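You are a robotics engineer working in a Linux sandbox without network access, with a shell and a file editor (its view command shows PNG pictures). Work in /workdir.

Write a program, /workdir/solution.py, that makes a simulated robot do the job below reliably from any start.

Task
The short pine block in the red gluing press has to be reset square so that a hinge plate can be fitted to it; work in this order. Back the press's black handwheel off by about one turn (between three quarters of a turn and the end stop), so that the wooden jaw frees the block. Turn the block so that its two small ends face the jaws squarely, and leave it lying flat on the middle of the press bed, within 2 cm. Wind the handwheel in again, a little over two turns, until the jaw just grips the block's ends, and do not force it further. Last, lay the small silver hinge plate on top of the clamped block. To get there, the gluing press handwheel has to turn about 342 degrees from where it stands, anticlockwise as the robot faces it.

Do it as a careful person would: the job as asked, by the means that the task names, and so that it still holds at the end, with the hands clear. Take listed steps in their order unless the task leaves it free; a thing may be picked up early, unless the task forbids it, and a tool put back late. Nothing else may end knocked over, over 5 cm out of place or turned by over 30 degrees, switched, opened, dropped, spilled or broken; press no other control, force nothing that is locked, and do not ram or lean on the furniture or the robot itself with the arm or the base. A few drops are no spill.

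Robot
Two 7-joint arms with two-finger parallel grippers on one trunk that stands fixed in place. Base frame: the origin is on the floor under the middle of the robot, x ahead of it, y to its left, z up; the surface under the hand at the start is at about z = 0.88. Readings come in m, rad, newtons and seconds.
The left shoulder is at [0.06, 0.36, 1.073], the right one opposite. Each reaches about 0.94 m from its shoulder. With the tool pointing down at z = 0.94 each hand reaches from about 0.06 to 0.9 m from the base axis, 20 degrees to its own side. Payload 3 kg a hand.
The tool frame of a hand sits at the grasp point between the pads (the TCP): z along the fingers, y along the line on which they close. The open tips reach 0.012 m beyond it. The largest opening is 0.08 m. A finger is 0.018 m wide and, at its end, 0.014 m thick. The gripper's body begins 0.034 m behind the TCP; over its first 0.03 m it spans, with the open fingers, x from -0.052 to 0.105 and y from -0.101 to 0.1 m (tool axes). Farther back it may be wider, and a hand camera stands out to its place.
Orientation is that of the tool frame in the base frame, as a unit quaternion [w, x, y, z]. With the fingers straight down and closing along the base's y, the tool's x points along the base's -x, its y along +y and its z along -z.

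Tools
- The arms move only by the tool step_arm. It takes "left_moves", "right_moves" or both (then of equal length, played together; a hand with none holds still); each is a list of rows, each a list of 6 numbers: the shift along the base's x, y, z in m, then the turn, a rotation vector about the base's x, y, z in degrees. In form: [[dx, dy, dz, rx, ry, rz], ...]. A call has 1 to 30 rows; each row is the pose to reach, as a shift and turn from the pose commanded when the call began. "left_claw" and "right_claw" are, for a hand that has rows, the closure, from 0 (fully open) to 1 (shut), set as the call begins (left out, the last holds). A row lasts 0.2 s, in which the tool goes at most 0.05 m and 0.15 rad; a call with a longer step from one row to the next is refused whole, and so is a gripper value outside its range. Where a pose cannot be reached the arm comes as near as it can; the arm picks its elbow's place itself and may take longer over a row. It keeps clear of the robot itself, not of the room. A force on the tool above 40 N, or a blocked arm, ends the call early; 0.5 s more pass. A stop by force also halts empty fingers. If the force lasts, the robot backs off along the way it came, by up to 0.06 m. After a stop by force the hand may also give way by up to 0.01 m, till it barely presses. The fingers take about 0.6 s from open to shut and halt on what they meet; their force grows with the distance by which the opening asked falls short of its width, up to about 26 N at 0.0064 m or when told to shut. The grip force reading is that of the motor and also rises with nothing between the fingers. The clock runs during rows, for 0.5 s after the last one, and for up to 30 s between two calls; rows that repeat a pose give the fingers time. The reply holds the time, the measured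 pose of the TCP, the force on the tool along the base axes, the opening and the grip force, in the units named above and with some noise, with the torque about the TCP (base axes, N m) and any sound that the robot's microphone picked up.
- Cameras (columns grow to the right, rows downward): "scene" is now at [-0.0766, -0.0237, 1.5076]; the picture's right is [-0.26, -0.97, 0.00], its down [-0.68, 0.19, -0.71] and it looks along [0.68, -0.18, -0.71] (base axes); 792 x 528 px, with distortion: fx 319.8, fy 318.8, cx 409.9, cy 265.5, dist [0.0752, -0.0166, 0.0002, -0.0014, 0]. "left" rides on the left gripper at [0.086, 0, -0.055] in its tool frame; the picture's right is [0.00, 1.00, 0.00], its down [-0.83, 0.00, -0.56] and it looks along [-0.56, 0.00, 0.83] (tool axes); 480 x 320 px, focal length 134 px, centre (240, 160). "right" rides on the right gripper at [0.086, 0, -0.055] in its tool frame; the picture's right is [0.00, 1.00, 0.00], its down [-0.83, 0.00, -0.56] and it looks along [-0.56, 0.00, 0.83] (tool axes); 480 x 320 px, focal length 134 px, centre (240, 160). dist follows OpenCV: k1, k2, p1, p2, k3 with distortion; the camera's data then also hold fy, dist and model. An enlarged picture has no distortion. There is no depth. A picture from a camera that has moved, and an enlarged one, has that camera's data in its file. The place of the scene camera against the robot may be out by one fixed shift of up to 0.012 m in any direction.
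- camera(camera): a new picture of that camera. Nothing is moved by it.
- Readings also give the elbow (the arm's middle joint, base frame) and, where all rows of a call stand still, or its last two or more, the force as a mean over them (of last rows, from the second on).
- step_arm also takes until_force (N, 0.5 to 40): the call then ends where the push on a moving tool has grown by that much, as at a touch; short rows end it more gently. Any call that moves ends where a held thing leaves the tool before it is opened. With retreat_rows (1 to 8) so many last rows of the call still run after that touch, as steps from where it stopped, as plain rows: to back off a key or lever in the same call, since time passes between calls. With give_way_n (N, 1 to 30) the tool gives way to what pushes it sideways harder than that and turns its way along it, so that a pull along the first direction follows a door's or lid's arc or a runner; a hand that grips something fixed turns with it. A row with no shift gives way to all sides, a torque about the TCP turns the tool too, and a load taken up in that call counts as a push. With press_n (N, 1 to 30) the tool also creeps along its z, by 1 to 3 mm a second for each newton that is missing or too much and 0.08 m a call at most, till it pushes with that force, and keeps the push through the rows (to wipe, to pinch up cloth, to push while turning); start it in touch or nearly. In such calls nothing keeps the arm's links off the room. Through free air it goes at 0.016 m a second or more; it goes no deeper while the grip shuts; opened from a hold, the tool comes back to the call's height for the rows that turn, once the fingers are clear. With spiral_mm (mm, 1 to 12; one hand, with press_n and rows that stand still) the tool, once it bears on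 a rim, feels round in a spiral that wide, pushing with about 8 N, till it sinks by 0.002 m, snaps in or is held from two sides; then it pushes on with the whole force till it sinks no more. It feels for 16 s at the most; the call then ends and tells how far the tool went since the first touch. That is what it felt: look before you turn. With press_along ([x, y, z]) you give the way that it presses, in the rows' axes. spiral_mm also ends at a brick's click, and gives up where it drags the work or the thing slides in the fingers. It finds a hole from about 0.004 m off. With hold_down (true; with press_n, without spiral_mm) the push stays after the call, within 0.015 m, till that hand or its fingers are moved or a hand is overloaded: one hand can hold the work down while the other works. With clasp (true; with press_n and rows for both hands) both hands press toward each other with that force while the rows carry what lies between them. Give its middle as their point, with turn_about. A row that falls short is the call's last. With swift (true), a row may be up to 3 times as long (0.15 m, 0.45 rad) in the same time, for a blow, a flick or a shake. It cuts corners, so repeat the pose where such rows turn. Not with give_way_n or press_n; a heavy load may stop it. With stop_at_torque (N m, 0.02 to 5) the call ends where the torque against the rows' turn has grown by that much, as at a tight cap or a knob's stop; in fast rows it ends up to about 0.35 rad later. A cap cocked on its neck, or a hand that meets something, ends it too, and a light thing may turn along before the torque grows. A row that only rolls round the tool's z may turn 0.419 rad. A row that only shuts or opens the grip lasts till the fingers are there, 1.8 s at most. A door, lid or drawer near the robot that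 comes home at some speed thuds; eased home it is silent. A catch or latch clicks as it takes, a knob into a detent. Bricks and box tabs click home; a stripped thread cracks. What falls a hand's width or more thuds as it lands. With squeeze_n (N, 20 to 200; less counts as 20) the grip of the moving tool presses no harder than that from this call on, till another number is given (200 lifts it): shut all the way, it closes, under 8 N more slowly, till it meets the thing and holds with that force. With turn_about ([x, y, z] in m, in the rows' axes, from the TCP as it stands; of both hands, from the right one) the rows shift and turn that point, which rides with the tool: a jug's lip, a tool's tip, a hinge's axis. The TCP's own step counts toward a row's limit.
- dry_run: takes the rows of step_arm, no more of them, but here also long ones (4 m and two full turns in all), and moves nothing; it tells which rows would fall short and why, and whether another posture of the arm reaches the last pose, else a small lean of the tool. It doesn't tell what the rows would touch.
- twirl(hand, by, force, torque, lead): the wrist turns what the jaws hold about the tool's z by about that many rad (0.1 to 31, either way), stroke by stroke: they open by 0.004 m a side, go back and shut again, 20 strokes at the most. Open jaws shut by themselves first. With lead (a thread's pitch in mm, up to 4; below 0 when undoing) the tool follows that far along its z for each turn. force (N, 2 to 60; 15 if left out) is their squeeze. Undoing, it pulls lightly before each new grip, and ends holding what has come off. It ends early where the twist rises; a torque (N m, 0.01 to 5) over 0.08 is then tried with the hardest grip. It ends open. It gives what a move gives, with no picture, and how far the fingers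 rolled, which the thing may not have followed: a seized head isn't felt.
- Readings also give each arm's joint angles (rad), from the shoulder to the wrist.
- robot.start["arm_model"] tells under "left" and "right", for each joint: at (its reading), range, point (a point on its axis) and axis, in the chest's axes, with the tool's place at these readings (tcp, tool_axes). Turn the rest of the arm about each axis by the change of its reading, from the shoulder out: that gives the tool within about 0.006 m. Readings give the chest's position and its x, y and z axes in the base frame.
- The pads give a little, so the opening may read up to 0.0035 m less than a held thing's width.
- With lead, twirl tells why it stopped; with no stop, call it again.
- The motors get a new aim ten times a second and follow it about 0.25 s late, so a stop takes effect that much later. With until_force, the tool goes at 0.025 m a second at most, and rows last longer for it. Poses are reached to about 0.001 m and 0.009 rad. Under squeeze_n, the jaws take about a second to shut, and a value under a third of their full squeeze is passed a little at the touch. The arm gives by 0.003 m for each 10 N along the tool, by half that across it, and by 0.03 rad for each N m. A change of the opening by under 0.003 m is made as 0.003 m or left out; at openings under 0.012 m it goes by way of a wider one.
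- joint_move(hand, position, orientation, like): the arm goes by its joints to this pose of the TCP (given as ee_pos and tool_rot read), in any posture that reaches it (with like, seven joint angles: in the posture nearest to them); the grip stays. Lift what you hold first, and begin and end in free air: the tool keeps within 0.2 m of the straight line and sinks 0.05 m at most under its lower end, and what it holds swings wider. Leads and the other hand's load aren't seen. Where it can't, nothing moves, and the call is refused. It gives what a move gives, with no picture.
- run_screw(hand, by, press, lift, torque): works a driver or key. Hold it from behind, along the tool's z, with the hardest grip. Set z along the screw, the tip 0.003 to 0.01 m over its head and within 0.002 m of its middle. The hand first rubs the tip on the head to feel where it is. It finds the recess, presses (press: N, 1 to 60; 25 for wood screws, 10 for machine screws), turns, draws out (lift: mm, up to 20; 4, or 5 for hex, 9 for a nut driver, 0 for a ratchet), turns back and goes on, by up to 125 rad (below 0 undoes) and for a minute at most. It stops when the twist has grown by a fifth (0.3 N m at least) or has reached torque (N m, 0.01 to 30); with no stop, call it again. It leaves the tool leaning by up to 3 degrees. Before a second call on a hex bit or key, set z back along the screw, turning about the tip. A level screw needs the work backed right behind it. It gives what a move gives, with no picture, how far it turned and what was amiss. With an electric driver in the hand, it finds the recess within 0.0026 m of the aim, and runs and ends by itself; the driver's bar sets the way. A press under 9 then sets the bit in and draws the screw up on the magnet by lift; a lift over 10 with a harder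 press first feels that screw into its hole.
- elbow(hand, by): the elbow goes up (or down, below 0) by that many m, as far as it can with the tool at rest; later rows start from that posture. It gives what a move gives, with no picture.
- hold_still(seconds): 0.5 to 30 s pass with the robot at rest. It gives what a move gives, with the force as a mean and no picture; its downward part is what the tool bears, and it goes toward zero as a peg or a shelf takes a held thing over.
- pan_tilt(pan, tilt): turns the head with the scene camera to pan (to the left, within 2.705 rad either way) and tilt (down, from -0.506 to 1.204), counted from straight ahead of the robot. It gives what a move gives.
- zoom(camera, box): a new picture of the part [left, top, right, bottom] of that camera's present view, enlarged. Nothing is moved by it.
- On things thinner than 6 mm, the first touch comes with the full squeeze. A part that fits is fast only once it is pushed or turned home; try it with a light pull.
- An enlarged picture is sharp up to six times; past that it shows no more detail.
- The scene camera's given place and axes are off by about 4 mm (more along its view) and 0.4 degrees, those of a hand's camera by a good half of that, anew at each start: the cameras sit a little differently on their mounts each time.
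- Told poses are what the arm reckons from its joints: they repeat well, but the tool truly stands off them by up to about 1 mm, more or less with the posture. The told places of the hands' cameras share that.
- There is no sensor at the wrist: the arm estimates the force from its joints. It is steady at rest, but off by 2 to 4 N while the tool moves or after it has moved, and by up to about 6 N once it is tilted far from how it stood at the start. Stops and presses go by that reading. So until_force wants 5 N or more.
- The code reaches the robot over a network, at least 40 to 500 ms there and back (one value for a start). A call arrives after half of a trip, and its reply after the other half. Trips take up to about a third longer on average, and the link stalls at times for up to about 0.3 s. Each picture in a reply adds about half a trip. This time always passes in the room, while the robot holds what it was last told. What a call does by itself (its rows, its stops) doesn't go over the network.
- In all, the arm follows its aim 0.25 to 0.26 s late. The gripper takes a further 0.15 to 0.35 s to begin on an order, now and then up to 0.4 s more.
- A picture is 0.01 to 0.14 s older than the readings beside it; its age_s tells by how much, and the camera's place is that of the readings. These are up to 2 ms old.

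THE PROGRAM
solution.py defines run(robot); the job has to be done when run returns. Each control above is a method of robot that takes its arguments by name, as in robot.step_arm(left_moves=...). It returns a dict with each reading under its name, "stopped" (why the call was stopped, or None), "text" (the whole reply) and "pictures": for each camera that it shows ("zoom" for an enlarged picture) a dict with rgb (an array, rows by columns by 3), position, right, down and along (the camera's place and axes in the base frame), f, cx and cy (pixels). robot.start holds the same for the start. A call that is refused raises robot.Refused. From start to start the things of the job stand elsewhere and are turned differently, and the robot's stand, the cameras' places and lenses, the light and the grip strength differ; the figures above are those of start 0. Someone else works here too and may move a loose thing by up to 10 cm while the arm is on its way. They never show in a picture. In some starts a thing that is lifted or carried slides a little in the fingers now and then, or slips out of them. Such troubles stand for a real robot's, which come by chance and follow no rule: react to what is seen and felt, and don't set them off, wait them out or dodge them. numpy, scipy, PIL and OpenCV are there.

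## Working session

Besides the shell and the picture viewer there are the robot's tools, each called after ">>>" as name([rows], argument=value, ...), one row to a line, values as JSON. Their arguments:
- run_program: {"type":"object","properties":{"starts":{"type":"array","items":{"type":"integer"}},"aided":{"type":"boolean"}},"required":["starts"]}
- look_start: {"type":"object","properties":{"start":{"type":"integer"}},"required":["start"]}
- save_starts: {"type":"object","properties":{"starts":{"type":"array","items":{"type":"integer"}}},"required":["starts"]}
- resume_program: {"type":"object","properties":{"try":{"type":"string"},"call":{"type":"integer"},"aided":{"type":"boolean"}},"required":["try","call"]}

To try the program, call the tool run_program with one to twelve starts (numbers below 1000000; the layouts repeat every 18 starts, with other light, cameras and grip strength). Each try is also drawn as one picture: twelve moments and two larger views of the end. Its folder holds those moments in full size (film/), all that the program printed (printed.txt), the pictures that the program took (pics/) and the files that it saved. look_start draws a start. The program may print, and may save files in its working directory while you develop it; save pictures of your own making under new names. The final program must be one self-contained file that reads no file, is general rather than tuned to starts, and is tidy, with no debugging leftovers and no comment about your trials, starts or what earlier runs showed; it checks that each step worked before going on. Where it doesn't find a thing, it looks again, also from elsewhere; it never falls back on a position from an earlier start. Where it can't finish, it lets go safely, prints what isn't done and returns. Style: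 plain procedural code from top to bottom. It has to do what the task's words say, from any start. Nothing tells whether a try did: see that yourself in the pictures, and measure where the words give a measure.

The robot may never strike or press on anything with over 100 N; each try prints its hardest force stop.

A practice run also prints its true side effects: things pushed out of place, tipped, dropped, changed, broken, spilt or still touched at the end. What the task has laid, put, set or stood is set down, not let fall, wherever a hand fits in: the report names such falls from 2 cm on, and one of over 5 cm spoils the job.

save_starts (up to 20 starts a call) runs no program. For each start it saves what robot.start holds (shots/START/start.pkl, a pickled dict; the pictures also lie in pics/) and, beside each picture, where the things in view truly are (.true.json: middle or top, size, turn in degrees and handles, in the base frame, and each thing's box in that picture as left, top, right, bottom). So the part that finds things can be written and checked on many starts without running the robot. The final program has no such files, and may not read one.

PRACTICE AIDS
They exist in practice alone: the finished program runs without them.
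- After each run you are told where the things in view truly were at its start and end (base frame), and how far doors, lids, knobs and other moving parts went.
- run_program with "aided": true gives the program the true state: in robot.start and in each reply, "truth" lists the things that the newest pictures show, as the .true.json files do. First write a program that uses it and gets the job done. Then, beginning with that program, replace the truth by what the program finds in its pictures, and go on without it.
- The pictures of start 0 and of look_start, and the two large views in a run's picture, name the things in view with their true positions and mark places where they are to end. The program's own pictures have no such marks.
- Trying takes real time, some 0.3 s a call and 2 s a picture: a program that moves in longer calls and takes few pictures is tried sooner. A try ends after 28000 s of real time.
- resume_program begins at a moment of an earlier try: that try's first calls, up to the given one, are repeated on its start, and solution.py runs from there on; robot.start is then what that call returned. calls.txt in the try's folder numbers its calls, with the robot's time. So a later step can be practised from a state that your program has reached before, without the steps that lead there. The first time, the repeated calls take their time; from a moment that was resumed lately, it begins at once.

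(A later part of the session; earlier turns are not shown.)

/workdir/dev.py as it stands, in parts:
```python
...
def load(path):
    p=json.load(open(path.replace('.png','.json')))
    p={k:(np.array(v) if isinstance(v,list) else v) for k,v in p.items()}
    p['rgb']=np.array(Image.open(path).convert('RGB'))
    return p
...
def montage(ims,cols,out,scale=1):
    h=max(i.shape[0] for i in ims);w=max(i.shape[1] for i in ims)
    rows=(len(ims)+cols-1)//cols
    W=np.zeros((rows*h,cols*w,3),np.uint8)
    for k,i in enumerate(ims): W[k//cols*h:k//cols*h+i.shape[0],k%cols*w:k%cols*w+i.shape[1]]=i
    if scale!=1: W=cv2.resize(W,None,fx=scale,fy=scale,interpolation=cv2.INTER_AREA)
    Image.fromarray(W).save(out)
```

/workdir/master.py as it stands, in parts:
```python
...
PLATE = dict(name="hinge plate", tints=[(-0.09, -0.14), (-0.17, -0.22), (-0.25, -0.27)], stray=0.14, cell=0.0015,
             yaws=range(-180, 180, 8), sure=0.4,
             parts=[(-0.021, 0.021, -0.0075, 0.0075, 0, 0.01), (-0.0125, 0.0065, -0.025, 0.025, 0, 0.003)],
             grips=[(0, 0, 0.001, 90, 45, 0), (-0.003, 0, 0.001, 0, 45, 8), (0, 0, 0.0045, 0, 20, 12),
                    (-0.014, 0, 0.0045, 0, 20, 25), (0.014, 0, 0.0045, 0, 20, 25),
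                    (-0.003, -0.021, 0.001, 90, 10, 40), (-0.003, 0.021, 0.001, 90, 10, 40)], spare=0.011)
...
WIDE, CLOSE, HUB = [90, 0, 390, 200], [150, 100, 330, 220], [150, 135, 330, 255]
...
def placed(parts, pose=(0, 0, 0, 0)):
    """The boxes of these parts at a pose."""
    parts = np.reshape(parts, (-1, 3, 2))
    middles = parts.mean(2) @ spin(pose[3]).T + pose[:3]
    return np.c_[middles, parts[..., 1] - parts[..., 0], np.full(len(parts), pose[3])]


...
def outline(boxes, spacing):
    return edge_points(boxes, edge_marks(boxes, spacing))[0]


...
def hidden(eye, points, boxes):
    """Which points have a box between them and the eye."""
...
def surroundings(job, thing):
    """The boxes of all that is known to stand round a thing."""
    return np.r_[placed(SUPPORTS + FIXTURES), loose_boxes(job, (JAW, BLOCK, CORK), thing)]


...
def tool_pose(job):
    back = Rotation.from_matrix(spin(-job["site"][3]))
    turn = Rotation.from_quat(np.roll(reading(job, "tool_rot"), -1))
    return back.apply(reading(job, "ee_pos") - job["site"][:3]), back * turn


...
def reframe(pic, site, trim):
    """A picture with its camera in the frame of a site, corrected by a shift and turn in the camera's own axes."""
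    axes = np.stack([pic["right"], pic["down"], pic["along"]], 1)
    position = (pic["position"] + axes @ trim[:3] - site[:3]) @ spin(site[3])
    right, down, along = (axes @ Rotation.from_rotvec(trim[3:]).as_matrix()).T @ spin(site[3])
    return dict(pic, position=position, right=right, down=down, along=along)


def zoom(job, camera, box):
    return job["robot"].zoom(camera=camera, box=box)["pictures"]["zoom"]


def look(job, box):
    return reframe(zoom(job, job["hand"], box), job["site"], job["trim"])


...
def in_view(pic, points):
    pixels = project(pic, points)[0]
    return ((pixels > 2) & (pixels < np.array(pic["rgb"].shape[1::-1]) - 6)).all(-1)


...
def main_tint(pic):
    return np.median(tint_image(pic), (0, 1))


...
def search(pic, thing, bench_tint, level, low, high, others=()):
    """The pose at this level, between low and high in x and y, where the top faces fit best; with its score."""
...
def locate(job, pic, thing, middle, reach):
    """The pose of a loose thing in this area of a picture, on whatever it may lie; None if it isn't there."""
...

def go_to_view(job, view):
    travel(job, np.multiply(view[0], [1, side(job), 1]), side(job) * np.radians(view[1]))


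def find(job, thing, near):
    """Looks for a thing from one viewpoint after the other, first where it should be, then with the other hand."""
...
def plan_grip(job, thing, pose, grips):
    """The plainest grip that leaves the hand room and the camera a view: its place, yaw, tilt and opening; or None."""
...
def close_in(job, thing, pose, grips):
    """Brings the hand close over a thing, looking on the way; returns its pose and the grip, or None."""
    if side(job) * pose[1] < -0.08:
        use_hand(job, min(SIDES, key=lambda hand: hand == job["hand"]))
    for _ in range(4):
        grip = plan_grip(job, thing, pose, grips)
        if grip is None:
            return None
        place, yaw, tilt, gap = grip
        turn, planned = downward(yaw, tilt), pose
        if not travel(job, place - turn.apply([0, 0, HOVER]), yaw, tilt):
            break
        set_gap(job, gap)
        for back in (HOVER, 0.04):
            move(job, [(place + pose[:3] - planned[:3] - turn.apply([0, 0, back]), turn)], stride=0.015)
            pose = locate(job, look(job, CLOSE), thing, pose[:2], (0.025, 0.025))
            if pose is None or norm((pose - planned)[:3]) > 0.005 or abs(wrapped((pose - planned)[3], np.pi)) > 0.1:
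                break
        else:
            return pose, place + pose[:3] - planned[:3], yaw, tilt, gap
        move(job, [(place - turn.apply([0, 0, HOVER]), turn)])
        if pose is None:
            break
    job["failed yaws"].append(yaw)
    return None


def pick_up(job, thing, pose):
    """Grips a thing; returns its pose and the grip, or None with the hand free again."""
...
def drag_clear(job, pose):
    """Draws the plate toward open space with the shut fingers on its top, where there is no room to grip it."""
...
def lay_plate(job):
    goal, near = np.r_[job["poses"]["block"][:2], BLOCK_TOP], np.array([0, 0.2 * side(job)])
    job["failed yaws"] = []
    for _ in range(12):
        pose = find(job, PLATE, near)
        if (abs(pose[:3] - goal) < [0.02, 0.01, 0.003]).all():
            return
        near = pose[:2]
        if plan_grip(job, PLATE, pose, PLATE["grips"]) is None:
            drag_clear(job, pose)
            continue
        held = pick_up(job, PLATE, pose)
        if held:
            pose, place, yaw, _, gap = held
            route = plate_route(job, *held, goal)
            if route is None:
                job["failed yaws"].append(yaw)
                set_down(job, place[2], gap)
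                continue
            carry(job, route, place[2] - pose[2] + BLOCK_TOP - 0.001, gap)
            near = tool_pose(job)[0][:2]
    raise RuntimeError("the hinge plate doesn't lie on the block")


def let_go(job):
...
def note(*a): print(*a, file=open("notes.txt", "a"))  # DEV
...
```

```bash
cd /workdir && cat rep.py; cat exp.sh; cat dev.py; cat data.py; ls runs | tail -20; head -60 runs/017*/notes.txt; ls runs/017*/pics | head -40
```

```text
import sys,glob
for d in sorted(glob.glob(f'runs/{sys.argv[1]}_start*'),key=lambda d:int(d.split('start')[1])):
    if len(sys.argv)>2 and d.split('start')[1] not in sys.argv[2:]: continue
    print('==',d)
    for l in open(d+'/notes.txt'):
        l=l.rstrip()
        if 'cork' in l: continue
        if l.startswith(('grip at','no grip')):
            p=eval(l[l.index('['):]); l=l[:14]+f' n={len(p)} {p[-6:]}'
        print(l[:170])
    for l in open(d+'/log.txt'):
        if 'STOP' in l or 'REFUSED' in l or not l.rstrip().endswith(('[]','None')): print('   !',l.split('|')[0][:70],l[l.rfind(' [',0,l.find("['") if "['" in l else len(l)):][-200:].rstrip())
#!/bin/bash
# usage: exp.sh  (body of run() on stdin) -> solution.py = master.py with other run(); restore with cp master.py solution.py
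python - "$(cat)" <<'P'
import sys,textwrap
s=open('/workdir/master.py').read()
s=s[:s.index('    steps = [')]+textwrap.indent(sys.argv[1],'    ')+'\n'
open('/workdir/solution.py','w').write(s)
P
import numpy as np, json, cv2, pickle, glob
from PIL import Image
def load(path):
    p=json.load(open(path.replace('.png','.json')))
    p={k:(np.array(v) if isinstance(v,list) else v) for k,v in p.items()}
    p['rgb']=np.array(Image.open(path).convert('RGB'))
    return p
def ray(p,u,v):
    return p['along']+p['right']*(u-p['cx'])/p['f']+p['down']*(v-p['cy'])/p['f']
def on(p,u,v,ax,val):
    d=ray(p,u,v); t=(val-p['position'][ax])/d[ax]
    return p['position']+t*d
def proj(p,P):
    d=np.asarray(P,float)-p['position']
    z=d@p['along']
    return np.stack([p['cx']+p['f']*(d@p['right'])/z,p['cy']+p['f']*(d@p['down'])/z],-1)
def tri(obs):
    A=np.zeros((3,3));b=np.zeros(3)
    for p,u,v in obs:
        d=ray(p,u,v);d/=np.linalg.norm(d);M=np.eye(3)-np.outer(d,d);A+=M;b+=M@p['position']
    return np.linalg.solve(A,b)
def montage(ims,cols,out,scale=1):
    h=max(i.shape[0] for i in ims);w=max(i.shape[1] for i in ims)
    rows=(len(ims)+cols-1)//cols
    W=np.zeros((rows*h,cols*w,3),np.uint8)
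    for k,i in enumerate(ims): W[k//cols*h:k//cols*h+i.shape[0],k%cols*w:k%cols*w+i.shape[1]]=i
    if scale!=1: W=cv2.resize(W,None,fx=scale,fy=scale,interpolation=cv2.INTER_AREA)
    Image.fromarray(W).save(out)
from dev import load, montage, glob, json
from solution import *
import solution as S
np.set_printoptions(precision=2,suppress=True,linewidth=200)
def truth(s):
    T={}
    for c in ['scene','left','right']:
        for t in json.load(open(f'shots/{s%18}/pics/000_{c}.true.json'))['things']: T.setdefault(t['name'],t)
    bx,by=T['gluing press bed']['top'][:2]
    site=np.array([round((bx-.0125)/.05)*.05+.0125,by,.88,0])
    T.setdefault('cork sanding block',{'centre':{1:[.44,.092,.896],9:[.465,.15,.896]}.get(s%18),'yaw':8})
    P={k:np.r_[np.array(T[n]['centre'][:2])-site[:2],z,np.radians(T[n]['yaw'])] for k,n,z in (('block','pine offcut',.02),('plate','hinge plate',0),('cork','cork sanding block',0))}
    return site,P
STARTS=[0,1,3,4,5,6,7,8,9,11,13,15]
def pics(s,run='011'):
    return [load(f) for f in sorted(glob.glob(f'runs/{run}_start{s}/pics/*zoom.png'))]
def draw(p,B,screens=np.zeros((0,7)),k=1.0,im=None,col=(0,255,0)):
    P,_=edge_points(B,edge_marks(B,0.004));ok=in_view(p,P)&~hidden(p['position'],P,np.r_[B,screens])
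    if im is None: im=cv2.resize(p['rgb'],None,fx=k,fy=k)
    for u,v in (project(p,P[ok])[0]+.5)*k-.5: cv2.circle(im,(int(round(u)),int(round(v))),1,col,-1)
    return im
011_start15
011_start3
011_start4
011_start5
011_start6
011_start7
011_start8
011_start9
012_start0
013_start0
014_start0
014_start13
015_start11
015_start15
015_start16
015_start4
015_start6
015_start7
016_start4
017_start7
scene 0.62 [ 0.577 -0.05   0.     0.   ]
site [ 0.5622 -0.051   0.88    0.0001] [ 0.0017  0.0025  0.0038  0.0086  0.0063 -0.0007] 0.54
  jaw 0.89 [ 0.0249 -0.0011  0.     -0.0029]
  locate cork block [0.9] [-0.0603  0.2492  0.      0.1745]
  locate hinge plate [0.18, 0.03] None
  locate cork block [0.91, 0.01] [-0.0608  0.2482  0.      0.1745]
  locate hinge plate [0.19, 0.24, 0.03] None
  locate cork block [0.01, 0.04] None
  locate hinge plate [0.03, 0.69, 0.01] [-0.005   0.048   0.02   -3.1416]
  grip (38, array([-0.0039,  0.0464,  0.0365]), array([-1.,  0.]), 0.026)
  grip (38, array([-0.0039,  0.0464,  0.0365]), array([-1.,  0.]), 0.026)
  locate hinge plate [0.0, 0.52] [ 0.0031  0.0459  0.02   -0.0698]
  grip (43, array([0.0034, 0.0464, 0.0365]), array([-183.,    0.]), 0.026)
  locate hinge plate [0.0, 0.66] [-0.0046  0.0489  0.02   -3.1416]
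  grip (34, array([-0.0061,  0.0472,  0.0365]), array([-1.,  0.]), 0.026)
  locate hinge plate [0.0, 0.51] [ 0.0024  0.0467  0.02   -0.0698]
  grip (42, array([0.003 , 0.0466, 0.0365]), array([-182.,    0.]), 0.026)
  locate hinge plate [0.0, 0.69] [-0.005   0.0476  0.02   -3.1416]
  locate cork block [0.01, 0.04] None
  locate hinge plate [0.03, 0.7, 0.01] [-0.005   0.048   0.02   -3.1416]
  grip (38, array([-0.0041,  0.0465,  0.0365]), array([-1.,  0.]), 0.026)
  grip (38, array([-0.0041,  0.0465,  0.0365]), array([-1.,  0.]), 0.026)
  locate hinge plate [0.0, 0.53] [ 0.0029  0.046   0.02   -0.0698]
  grip (50, array([-0.0105,  0.047 ,  0.0365]), array([-2.,  0.]), 0.026)
  locate hinge plate [0.0, 0.45] [-0.003   0.046   0.02   -3.1416]
  grip (38, array([-0.0023,  0.0468,  0.0365]), array([-2.,  0.]), 0.026)
  locate hinge plate [0.0, 0.53] [ 0.0032  0.0463  0.02   -0.0698]
  grip (48, array([-0.0103,  0.0472,  0.0365]), array([-2.,  0.]), 0.026)
  locate hinge plate [0.0, 0.47] [ 0.0032  0.0463  0.02   -0.0698]
  locate hinge plate [0.0, 0.22] None
  locate cork block [0.01, 0.04] None
  locate hinge plate [0.03, 0.66, 0.01] [ 0.025   0.051   0.02   -3.1416]
  grip (46, array([0.0257, 0.0506, 0.0379]), array([-202.,  -10.]), 0.036)
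  grip (46, array([0.0257, 0.0506, 0.0379]), array([-202.,  -10.]), 0.036)
  locate hinge plate [0.0, 0.78] [ 0.0237  0.0531  0.02   -3.1416]
  locate hinge plate [0.0, 0.43] [ 0.0251  0.0488  0.02   -1.6057]
  grip (83, array([0.004 , 0.0523, 0.0344]), array([-181.,  -10.]), 0.03)
  locate hinge plate [0.0, 0.72] [ 0.023   0.0516  0.02   -3.1416]
  grip (46, array([0.0243, 0.0516, 0.0379]), array([-203.,  -10.]), 0.036)
  locate hinge plate [0.0, 0.77] [ 0.0238  0.0526  0.02   -3.1416]
  locate hinge plate [0.0, 0.48] [ 0.0192  0.0532  0.02   -3.1416]
  grip (42, array([0.0177, 0.0527, 0.0379]), array([-21.,  10.]), 0.036)
  locate hinge plate [0.0, 0.1] None
  locate cork block [0.01, 0.04] None
  locate hinge plate [0.03, 0.66, 0.01] [ 0.025   0.051   0.02   -3.1416]
  grip (46, array([0.0257, 0.0505, 0.0379]), array([-202.,  -10.]), 0.036)
  grip (46, array([0.0257, 0.0505, 0.0379]), array([-202.,  -10.]), 0.036)
  locate hinge plate [0.0, 0.78] [ 0.0252  0.053   0.02   -3.1416]
  locate hinge plate [0.0, 0.44] [ 0.0192  0.0519  0.02   -3.1416]
  grip (45, array([0.0167, 0.0527, 0.0379]), array([-200.,  -10.]), 0.036)
  locate hinge plate [0.0, 0.75] [ 0.0237  0.0522  0.02   -3.1416]
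  grip (46, array([0.0243, 0.0522, 0.0379]), array([-203.,  -10.]), 0.036)
  locate hinge plate [0.0, 0.78] [ 0.0238  0.0532  0.02   -3.1416]
  locate hinge plate [0.0, 0.48] [ 0.0191  0.0519  0.02   -3.1416]
  grip (45, array([0.0176, 0.0528, 0.0379]), array([-200.,  -10.]), 0.036)
  locate hinge plate [0.0, 0.76] [ 0.0246  0.0523  0.02   -3.1416]
  locate cork block [0.01, 0.04] None
  locate hinge plate [0.03, 0.66, 0.01] [ 0.025   0.051   0.02   -3.1416]
  grip (55, array([0.0256, 0.0506, 0.0379]), array([-182.,  -10.]), 0.026)
  grip (55, array([0.0256, 0.0506, 0.0379]), array([-182.,  -10.]), 0.026)
214_zoom.json
214_zoom.png
218_zoom.json
218_zoom.png
220_zoom.json
220_zoom.png
223_zoom.json
223_zoom.png
225_zoom.json
225_zoom.png
228_zoom.json
228_zoom.png
230_zoom.json
230_zoom.png
233_zoom.json
233_zoom.png
235_zoom.json
235_zoom.png
237_zoom.json
237_zoom.png
239_zoom.json
239_zoom.png
244_zoom.json
244_zoom.png
250_zoom.json
250_zoom.png
257_zoom.json
257_zoom.png
263_zoom.json
263_zoom.png
267_zoom.json
267_zoom.png
271_zoom.json
271_zoom.png
276_zoom.json
276_zoom.png
282_zoom.json
282_zoom.png
287_zoom.json
287_zoom.png
```

```bash
cd /workdir; cat ds.py; cat t10.py
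```

```text
# labelled plate pictures: (name, pic in press frame, bench tint, true plate pose, cork pose, jaw x, block pose)
from data import *
import re,pickle
D=[]
for s in STARTS:
    site,P=truth(s);ps=pics(s);t=main_tint(ps[4])
    for k in range(1,8): D.append((f'011_{s}_{k}',reframe(ps[k],site,np.zeros(6)),t,P['plate'],P['cork'],.012,P['block']))
def runinfo(run,s):
    d=f'runs/{run}_start{s}'
    txt=open(d+'/notes.txt').read() if glob.glob(d+'/notes.txt') else open(d+'/printed.txt').read()
    m=re.search(r'site \[(.*?)\] \[(.*?)\]',txt,re.S)
    return np.array(m.group(1).split(),float),np.array(m.group(2).split(),float),[l for l in open(d+'/log.txt')]
for run,ss in (('014',(0,13)),('015',(6,7,15,16))):
    for s in ss:
        site,trim,log=runinfo(run,s);ps=pics(s,run);P=truth(s)[1];t=main_tint(ps[2])
        plate=P['plate'];k=-1;on=False
        for l in log:
            on|='lay_plate' in l
            if 'carry<lay_plate' in l:
                plate={('014',0):np.array([.0115,.001,.052,np.pi]),('014',13):np.array([.0575,.2,0,-2.27]),('015',7):np.array([-.0035,.047,.02,3.1]),('015',15):np.array([.0095,.001,.052,.785]),('015',6):None}[run,s]
            if l.split()[1]=='zoom':
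                k+=1
                if on and plate is not None and not(s==16 and k>22): D.append((f'{run}_{s}_{k}'+('c' if 'pick_up' in l else ''),reframe(ps[k],site,trim),t,plate,P['cork'],.025,np.array([.0125,0,.02,0])))
pickle.dump(D,open('ds.pkl','wb'));print(len(D))
from data import *
import pickle,sys,os
from multiprocessing import Pool
cv2.setNumThreads(1)
D=pickle.load(open('ds.pkl','rb'))
T3=[(-.09,-.14),(-.17,-.22),(-.25,-.27)]
def sur_of(d):
    name,pic,t,pl,ck,jaw,bl=d
    return surroundings(dict(poses={'jaw':np.array([jaw,0,0,0]),'block':bl,'cork block':ck}),PLATE)
def cands(d):
    name,pic,t,pl,ck,jaw,bl=d;sur=sur_of(d)
    T=dict(PLATE,tints=T3,stray=.13,yaws=range(-180,180,15))
    c=pic['position']-pic['along']*pic['position'][2]/pic['along'][2]
    r=.04 if name.endswith('_7') and name.startswith('011') or name.endswith('c') else .2
    if r<.1:c=pl
    out=[]
    for sp in np.r_[placed(SUPPORTS),placed(BLOCK['parts'],bl)]:
        half=abs(spin(sp[6]))@sp[3:6]/2
        lo=np.maximum(c[:2]-r,(sp[:3]-half)[:2]);hi=np.minimum(c[:2]+r,(sp[:3]+half)[:2])
        if (hi>lo+.01).all():
            f=search(pic,T,t,sp[2]+half[2],lo,hi,np.r_[sur,[[pl[0],pl[1],pl[2]+.005,.06,.06,.014,0]]])
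            if f[0]>.2: out.append(f[1])
    return out
def ev(a):
    d,cs,var=a;name,pic,t,pl,ck,jaw,bl=d;sur=sur_of(d)
    T=dict(PLATE,**var)
    P=outline(placed(PLATE['parts'],pl),.004)+[0,0,.001]
    vis=in_view(pic,P).all() and hidden(pic['position'],P,sur).mean()<.25
    y=int(np.degrees(pl[3]))
    true=search(pic,dict(T,yaws=range(y-12,y+13,8)),t,pl[2],pl[:2]-.01,pl[:2]+.01,sur)[0] if vis else np.nan
    f=[search(pic,T,t,c[2],c[:2]-.004,c[:2]+.004,sur) for c in cs]
    return (name,true)+max(f+[(0,None)],key=lambda x:x[0])
if __name__=='__main__':
  with Pool(2) as p:
    if not os.path.exists('cands.pkl'): pickle.dump(p.map(cands,D),open('cands.pkl','wb'))
    C=pickle.load(open('cands.pkl','rb'))
    for var in eval(sys.argv[1]):
        R=p.map(ev,[(d,c,var) for d,c in zip(D,C)])
        tr=sorted((round(r[1],2),r[0]) for r in R if r[1]==r[1]);fa=sorted(((round(r[2],2),r[0],r[3].round(2).tolist()) for r in R if r[3] is not None),reverse=True)
        print(var,len(tr),'median',tr[len(tr)//2][0]);print('  true',[(float(a),b) for a,b in tr[:7]]);print('  false',[(float(a),b,c) for a,b,c in [f for f in fa if not (f[1].split("_")[1]=="6" and f[2][1]<-.07)][:6]],flush=True)
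```

```bash
cd /workdir && python - <<'E'
from dev import *
fs=sorted(glob.glob('runs/017_start7/pics/*zoom.png'))
print(len(fs),[f.split('/')[-1] for f in fs[:24]])
ims=[cv2.resize(load(f)['rgb'],(480,320)) for f in fs[:24]]
for im,f in zip(ims,fs): cv2.putText(im,f.split('/')[-1][:3],(5,20),0,.7,(255,255,0),2)
montage(ims,4,'v/a.png',.8)
E
```

```text
67 ['214_zoom.png', '218_zoom.png', '220_zoom.png', '223_zoom.png', '225_zoom.png', '228_zoom.png', '230_zoom.png', '233_zoom.png', '235_zoom.png', '237_zoom.png', '239_zoom.png', '244_zoom.png', '250_zoom.png', '257_zoom.png', '263_zoom.png', '267_zoom.png', '271_zoom.png', '276_zoom.png', '282_zoom.png', '287_zoom.png', '289_zoom.png', '292_zoom.png', '297_zoom.png', '299_zoom.png']
```

View /workdir/v/a.png

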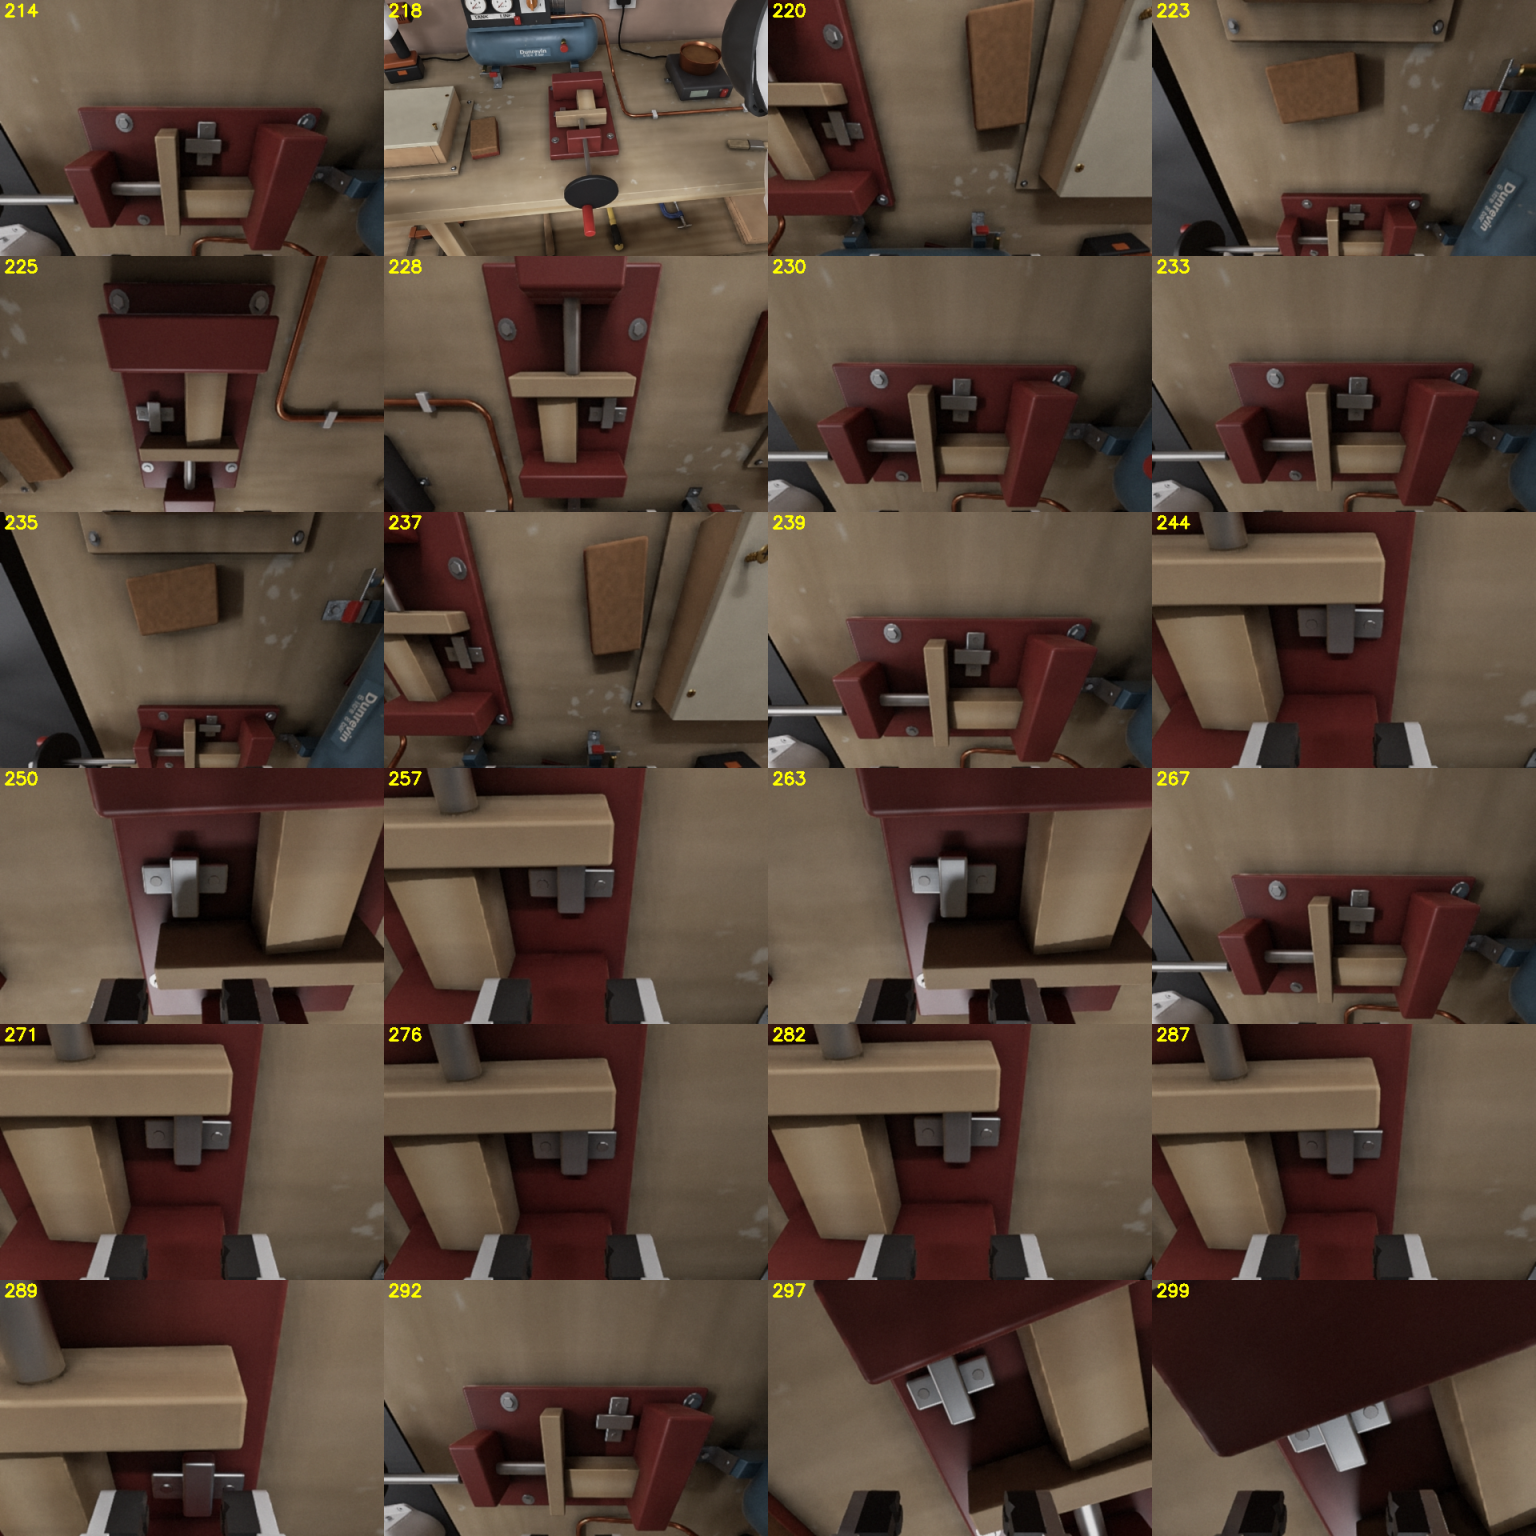

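```bash
cd /workdir && python - <<'E'
s=open('master.py').read()
s=s.replace('''def go_to_view(job, view):''','''def look_again(job, thing, pose):
    """A thing's pose by a close look, or None. Where it is partly hidden, the look only tells whether it is still there."""
    pic, others, rim = look(job, CLOSE), surroundings(job, thing), outline(placed(thing["parts"], pose), 0.004)
    rim = rim[rim[:, 2] > pose[2] + 0.001]
    share = (in_view(pic, rim) & ~hidden(pic["position"], rim, others)).mean()
    if share > 0.95:
        return locate(job, pic, thing, pose[:2], (0.025, 0.025))
    as_it_lay = dict(thing, yaws=[np.degrees(pose[3])])
    score, _ = search(pic, as_it_lay, job["tint"], pose[2], pose[:2] - 0.003, pose[:2] + 0.003, others)
    note("  hidden look", round(share, 2), round(score, 2))  # DEV
    return pose if share < 0.4 or score > thing["sure"] * share ** 3 else None


def go_to_view(job, view):''')
s=s.replace('''            pose = locate(job, look(job, CLOSE), thing, pose[:2], (0.025, 0.025))
''','''            pose = look_again(job, thing, pose)
''')
s=s.replace('''        if plan_grip(job, PLATE, pose, PLATE["grips"]) is None:
            drag_clear(job, pose)
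            continue
        held = pick_up(job, PLATE, pose)
''','''        held = pick_up(job, PLATE, pose)
''')
s=s.replace('''            near = tool_pose(job)[0][:2]
    raise''','''            near = tool_pose(job)[0][:2]
        elif plan_grip(job, PLATE, pose, PLATE["grips"]) is None:
            drag_clear(job, pose)
    raise''')
open('master.py','w').write(s)
E
cp master.py solution.py
cat > rep.py <<'E'
import sys,glob,re
for d in sorted(glob.glob(f'runs/{sys.argv[1]}_start*'),key=lambda d:int(d.split('start')[1])):
    if len(sys.argv)>2 and d.split('start')[1] not in sys.argv[2:]: continue
    print('==',d); out=[]
    for l in open(d+'/notes.txt'):
        l=l.rstrip()
        if 'cork' in l: continue
        if l.startswith(('grip at','no grip')):
            p=eval(l[l.index('['):]); l=l[:14]+f' n={len(p)} {p[-6:]}'
        out.append(re.sub(r' +',' ',l.replace('array','').replace('hinge plate','pl').replace('locate','loc'))[:150])
    print('\n'.join(out[:70]))
    n=0
    for l in open(d+'/log.txt'):
        if 'STOP' in l or 'REFUSED' in l:
            n+=1
            if n<12: print('   !',l.split('|')[0][:90],'|',l[max(l.find('STOP'),l.find('REFUSED')):][:130].rstrip())
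E
python - <<'E'
from data import *
# offline check of look_again on run 017
site=np.array([.5622,-.051,.88,.0001]);trim=np.array([0.0017,0.0025,0.0038,0.0086,0.0063,-0.0007])
t=main_tint(load('runs/017_start7/pics/223_zoom.png'))
S.note=lambda *a:print(*a)
for n,pose in [(244,(-.005,.048,.02,-3.14)),(250,(-.005,.048,.02,-3.14)),(271,(-.005,.048,.02,-3.14)),(289,(-.005,.048,.02,-3.14)),(289,(.025,.051,.02,-3.14)),(297,(.025,.051,.02,-3.14)),(299,(.025,.051,.02,-3.14)),(299,(-.005,.048,.02,-3.14)),(244,(.025,.051,.02,-3.14))]:
    pic=reframe(load(f'runs/017_start7/pics/{n}_zoom.png'),site,trim)
    S.look=lambda job,box:pic
    job=dict(poses={'jaw':np.array([.0249,-.001,0,0]),'block':np.array([.0125,0,.02,0])},tint=t)
    print(n,pose,S.look_again(job,PLATE,np.array(pose)))
E
```

```text
  hidden look 0.83 0.49
244 (-0.005, 0.048, 0.02, -3.14) [-0.01  0.05  0.02 -3.14]
  locate hinge plate [np.float64(0.0), np.float64(0.67)] [-0.01  0.05  0.02 -3.14]
250 (-0.005, 0.048, 0.02, -3.14) [-0.01  0.05  0.02 -3.16]
  hidden look 0.83 0.49
271 (-0.005, 0.048, 0.02, -3.14) [-0.01  0.05  0.02 -3.14]
  hidden look 0.58 0.0
289 (-0.005, 0.048, 0.02, -3.14) None
  locate hinge plate [np.float64(0.0), np.float64(0.35)] None
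289 (0.025, 0.051, 0.02, -3.14) None
  locate hinge plate [np.float64(0.0), np.float64(0.78)] [ 0.02  0.05  0.02 -3.14]
297 (0.025, 0.051, 0.02, -3.14) [ 0.02  0.05  0.02 -3.19]
  hidden look 0.59 0.29
299 (0.025, 0.051, 0.02, -3.14) [ 0.03  0.05  0.02 -3.14]
  locate hinge plate [np.float64(0.0), np.float64(0.44)] [ 0.02  0.05  0.02 -3.14]
299 (-0.005, 0.048, 0.02, -3.14) [ 0.02  0.05  0.02 -3.14]
  locate hinge plate [np.float64(0.0), np.float64(0.51)] [ 0.    0.05  0.02 -0.07]
244 (0.025, 0.051, 0.02, -3.14) [ 0.    0.05  0.02 -0.04]
```

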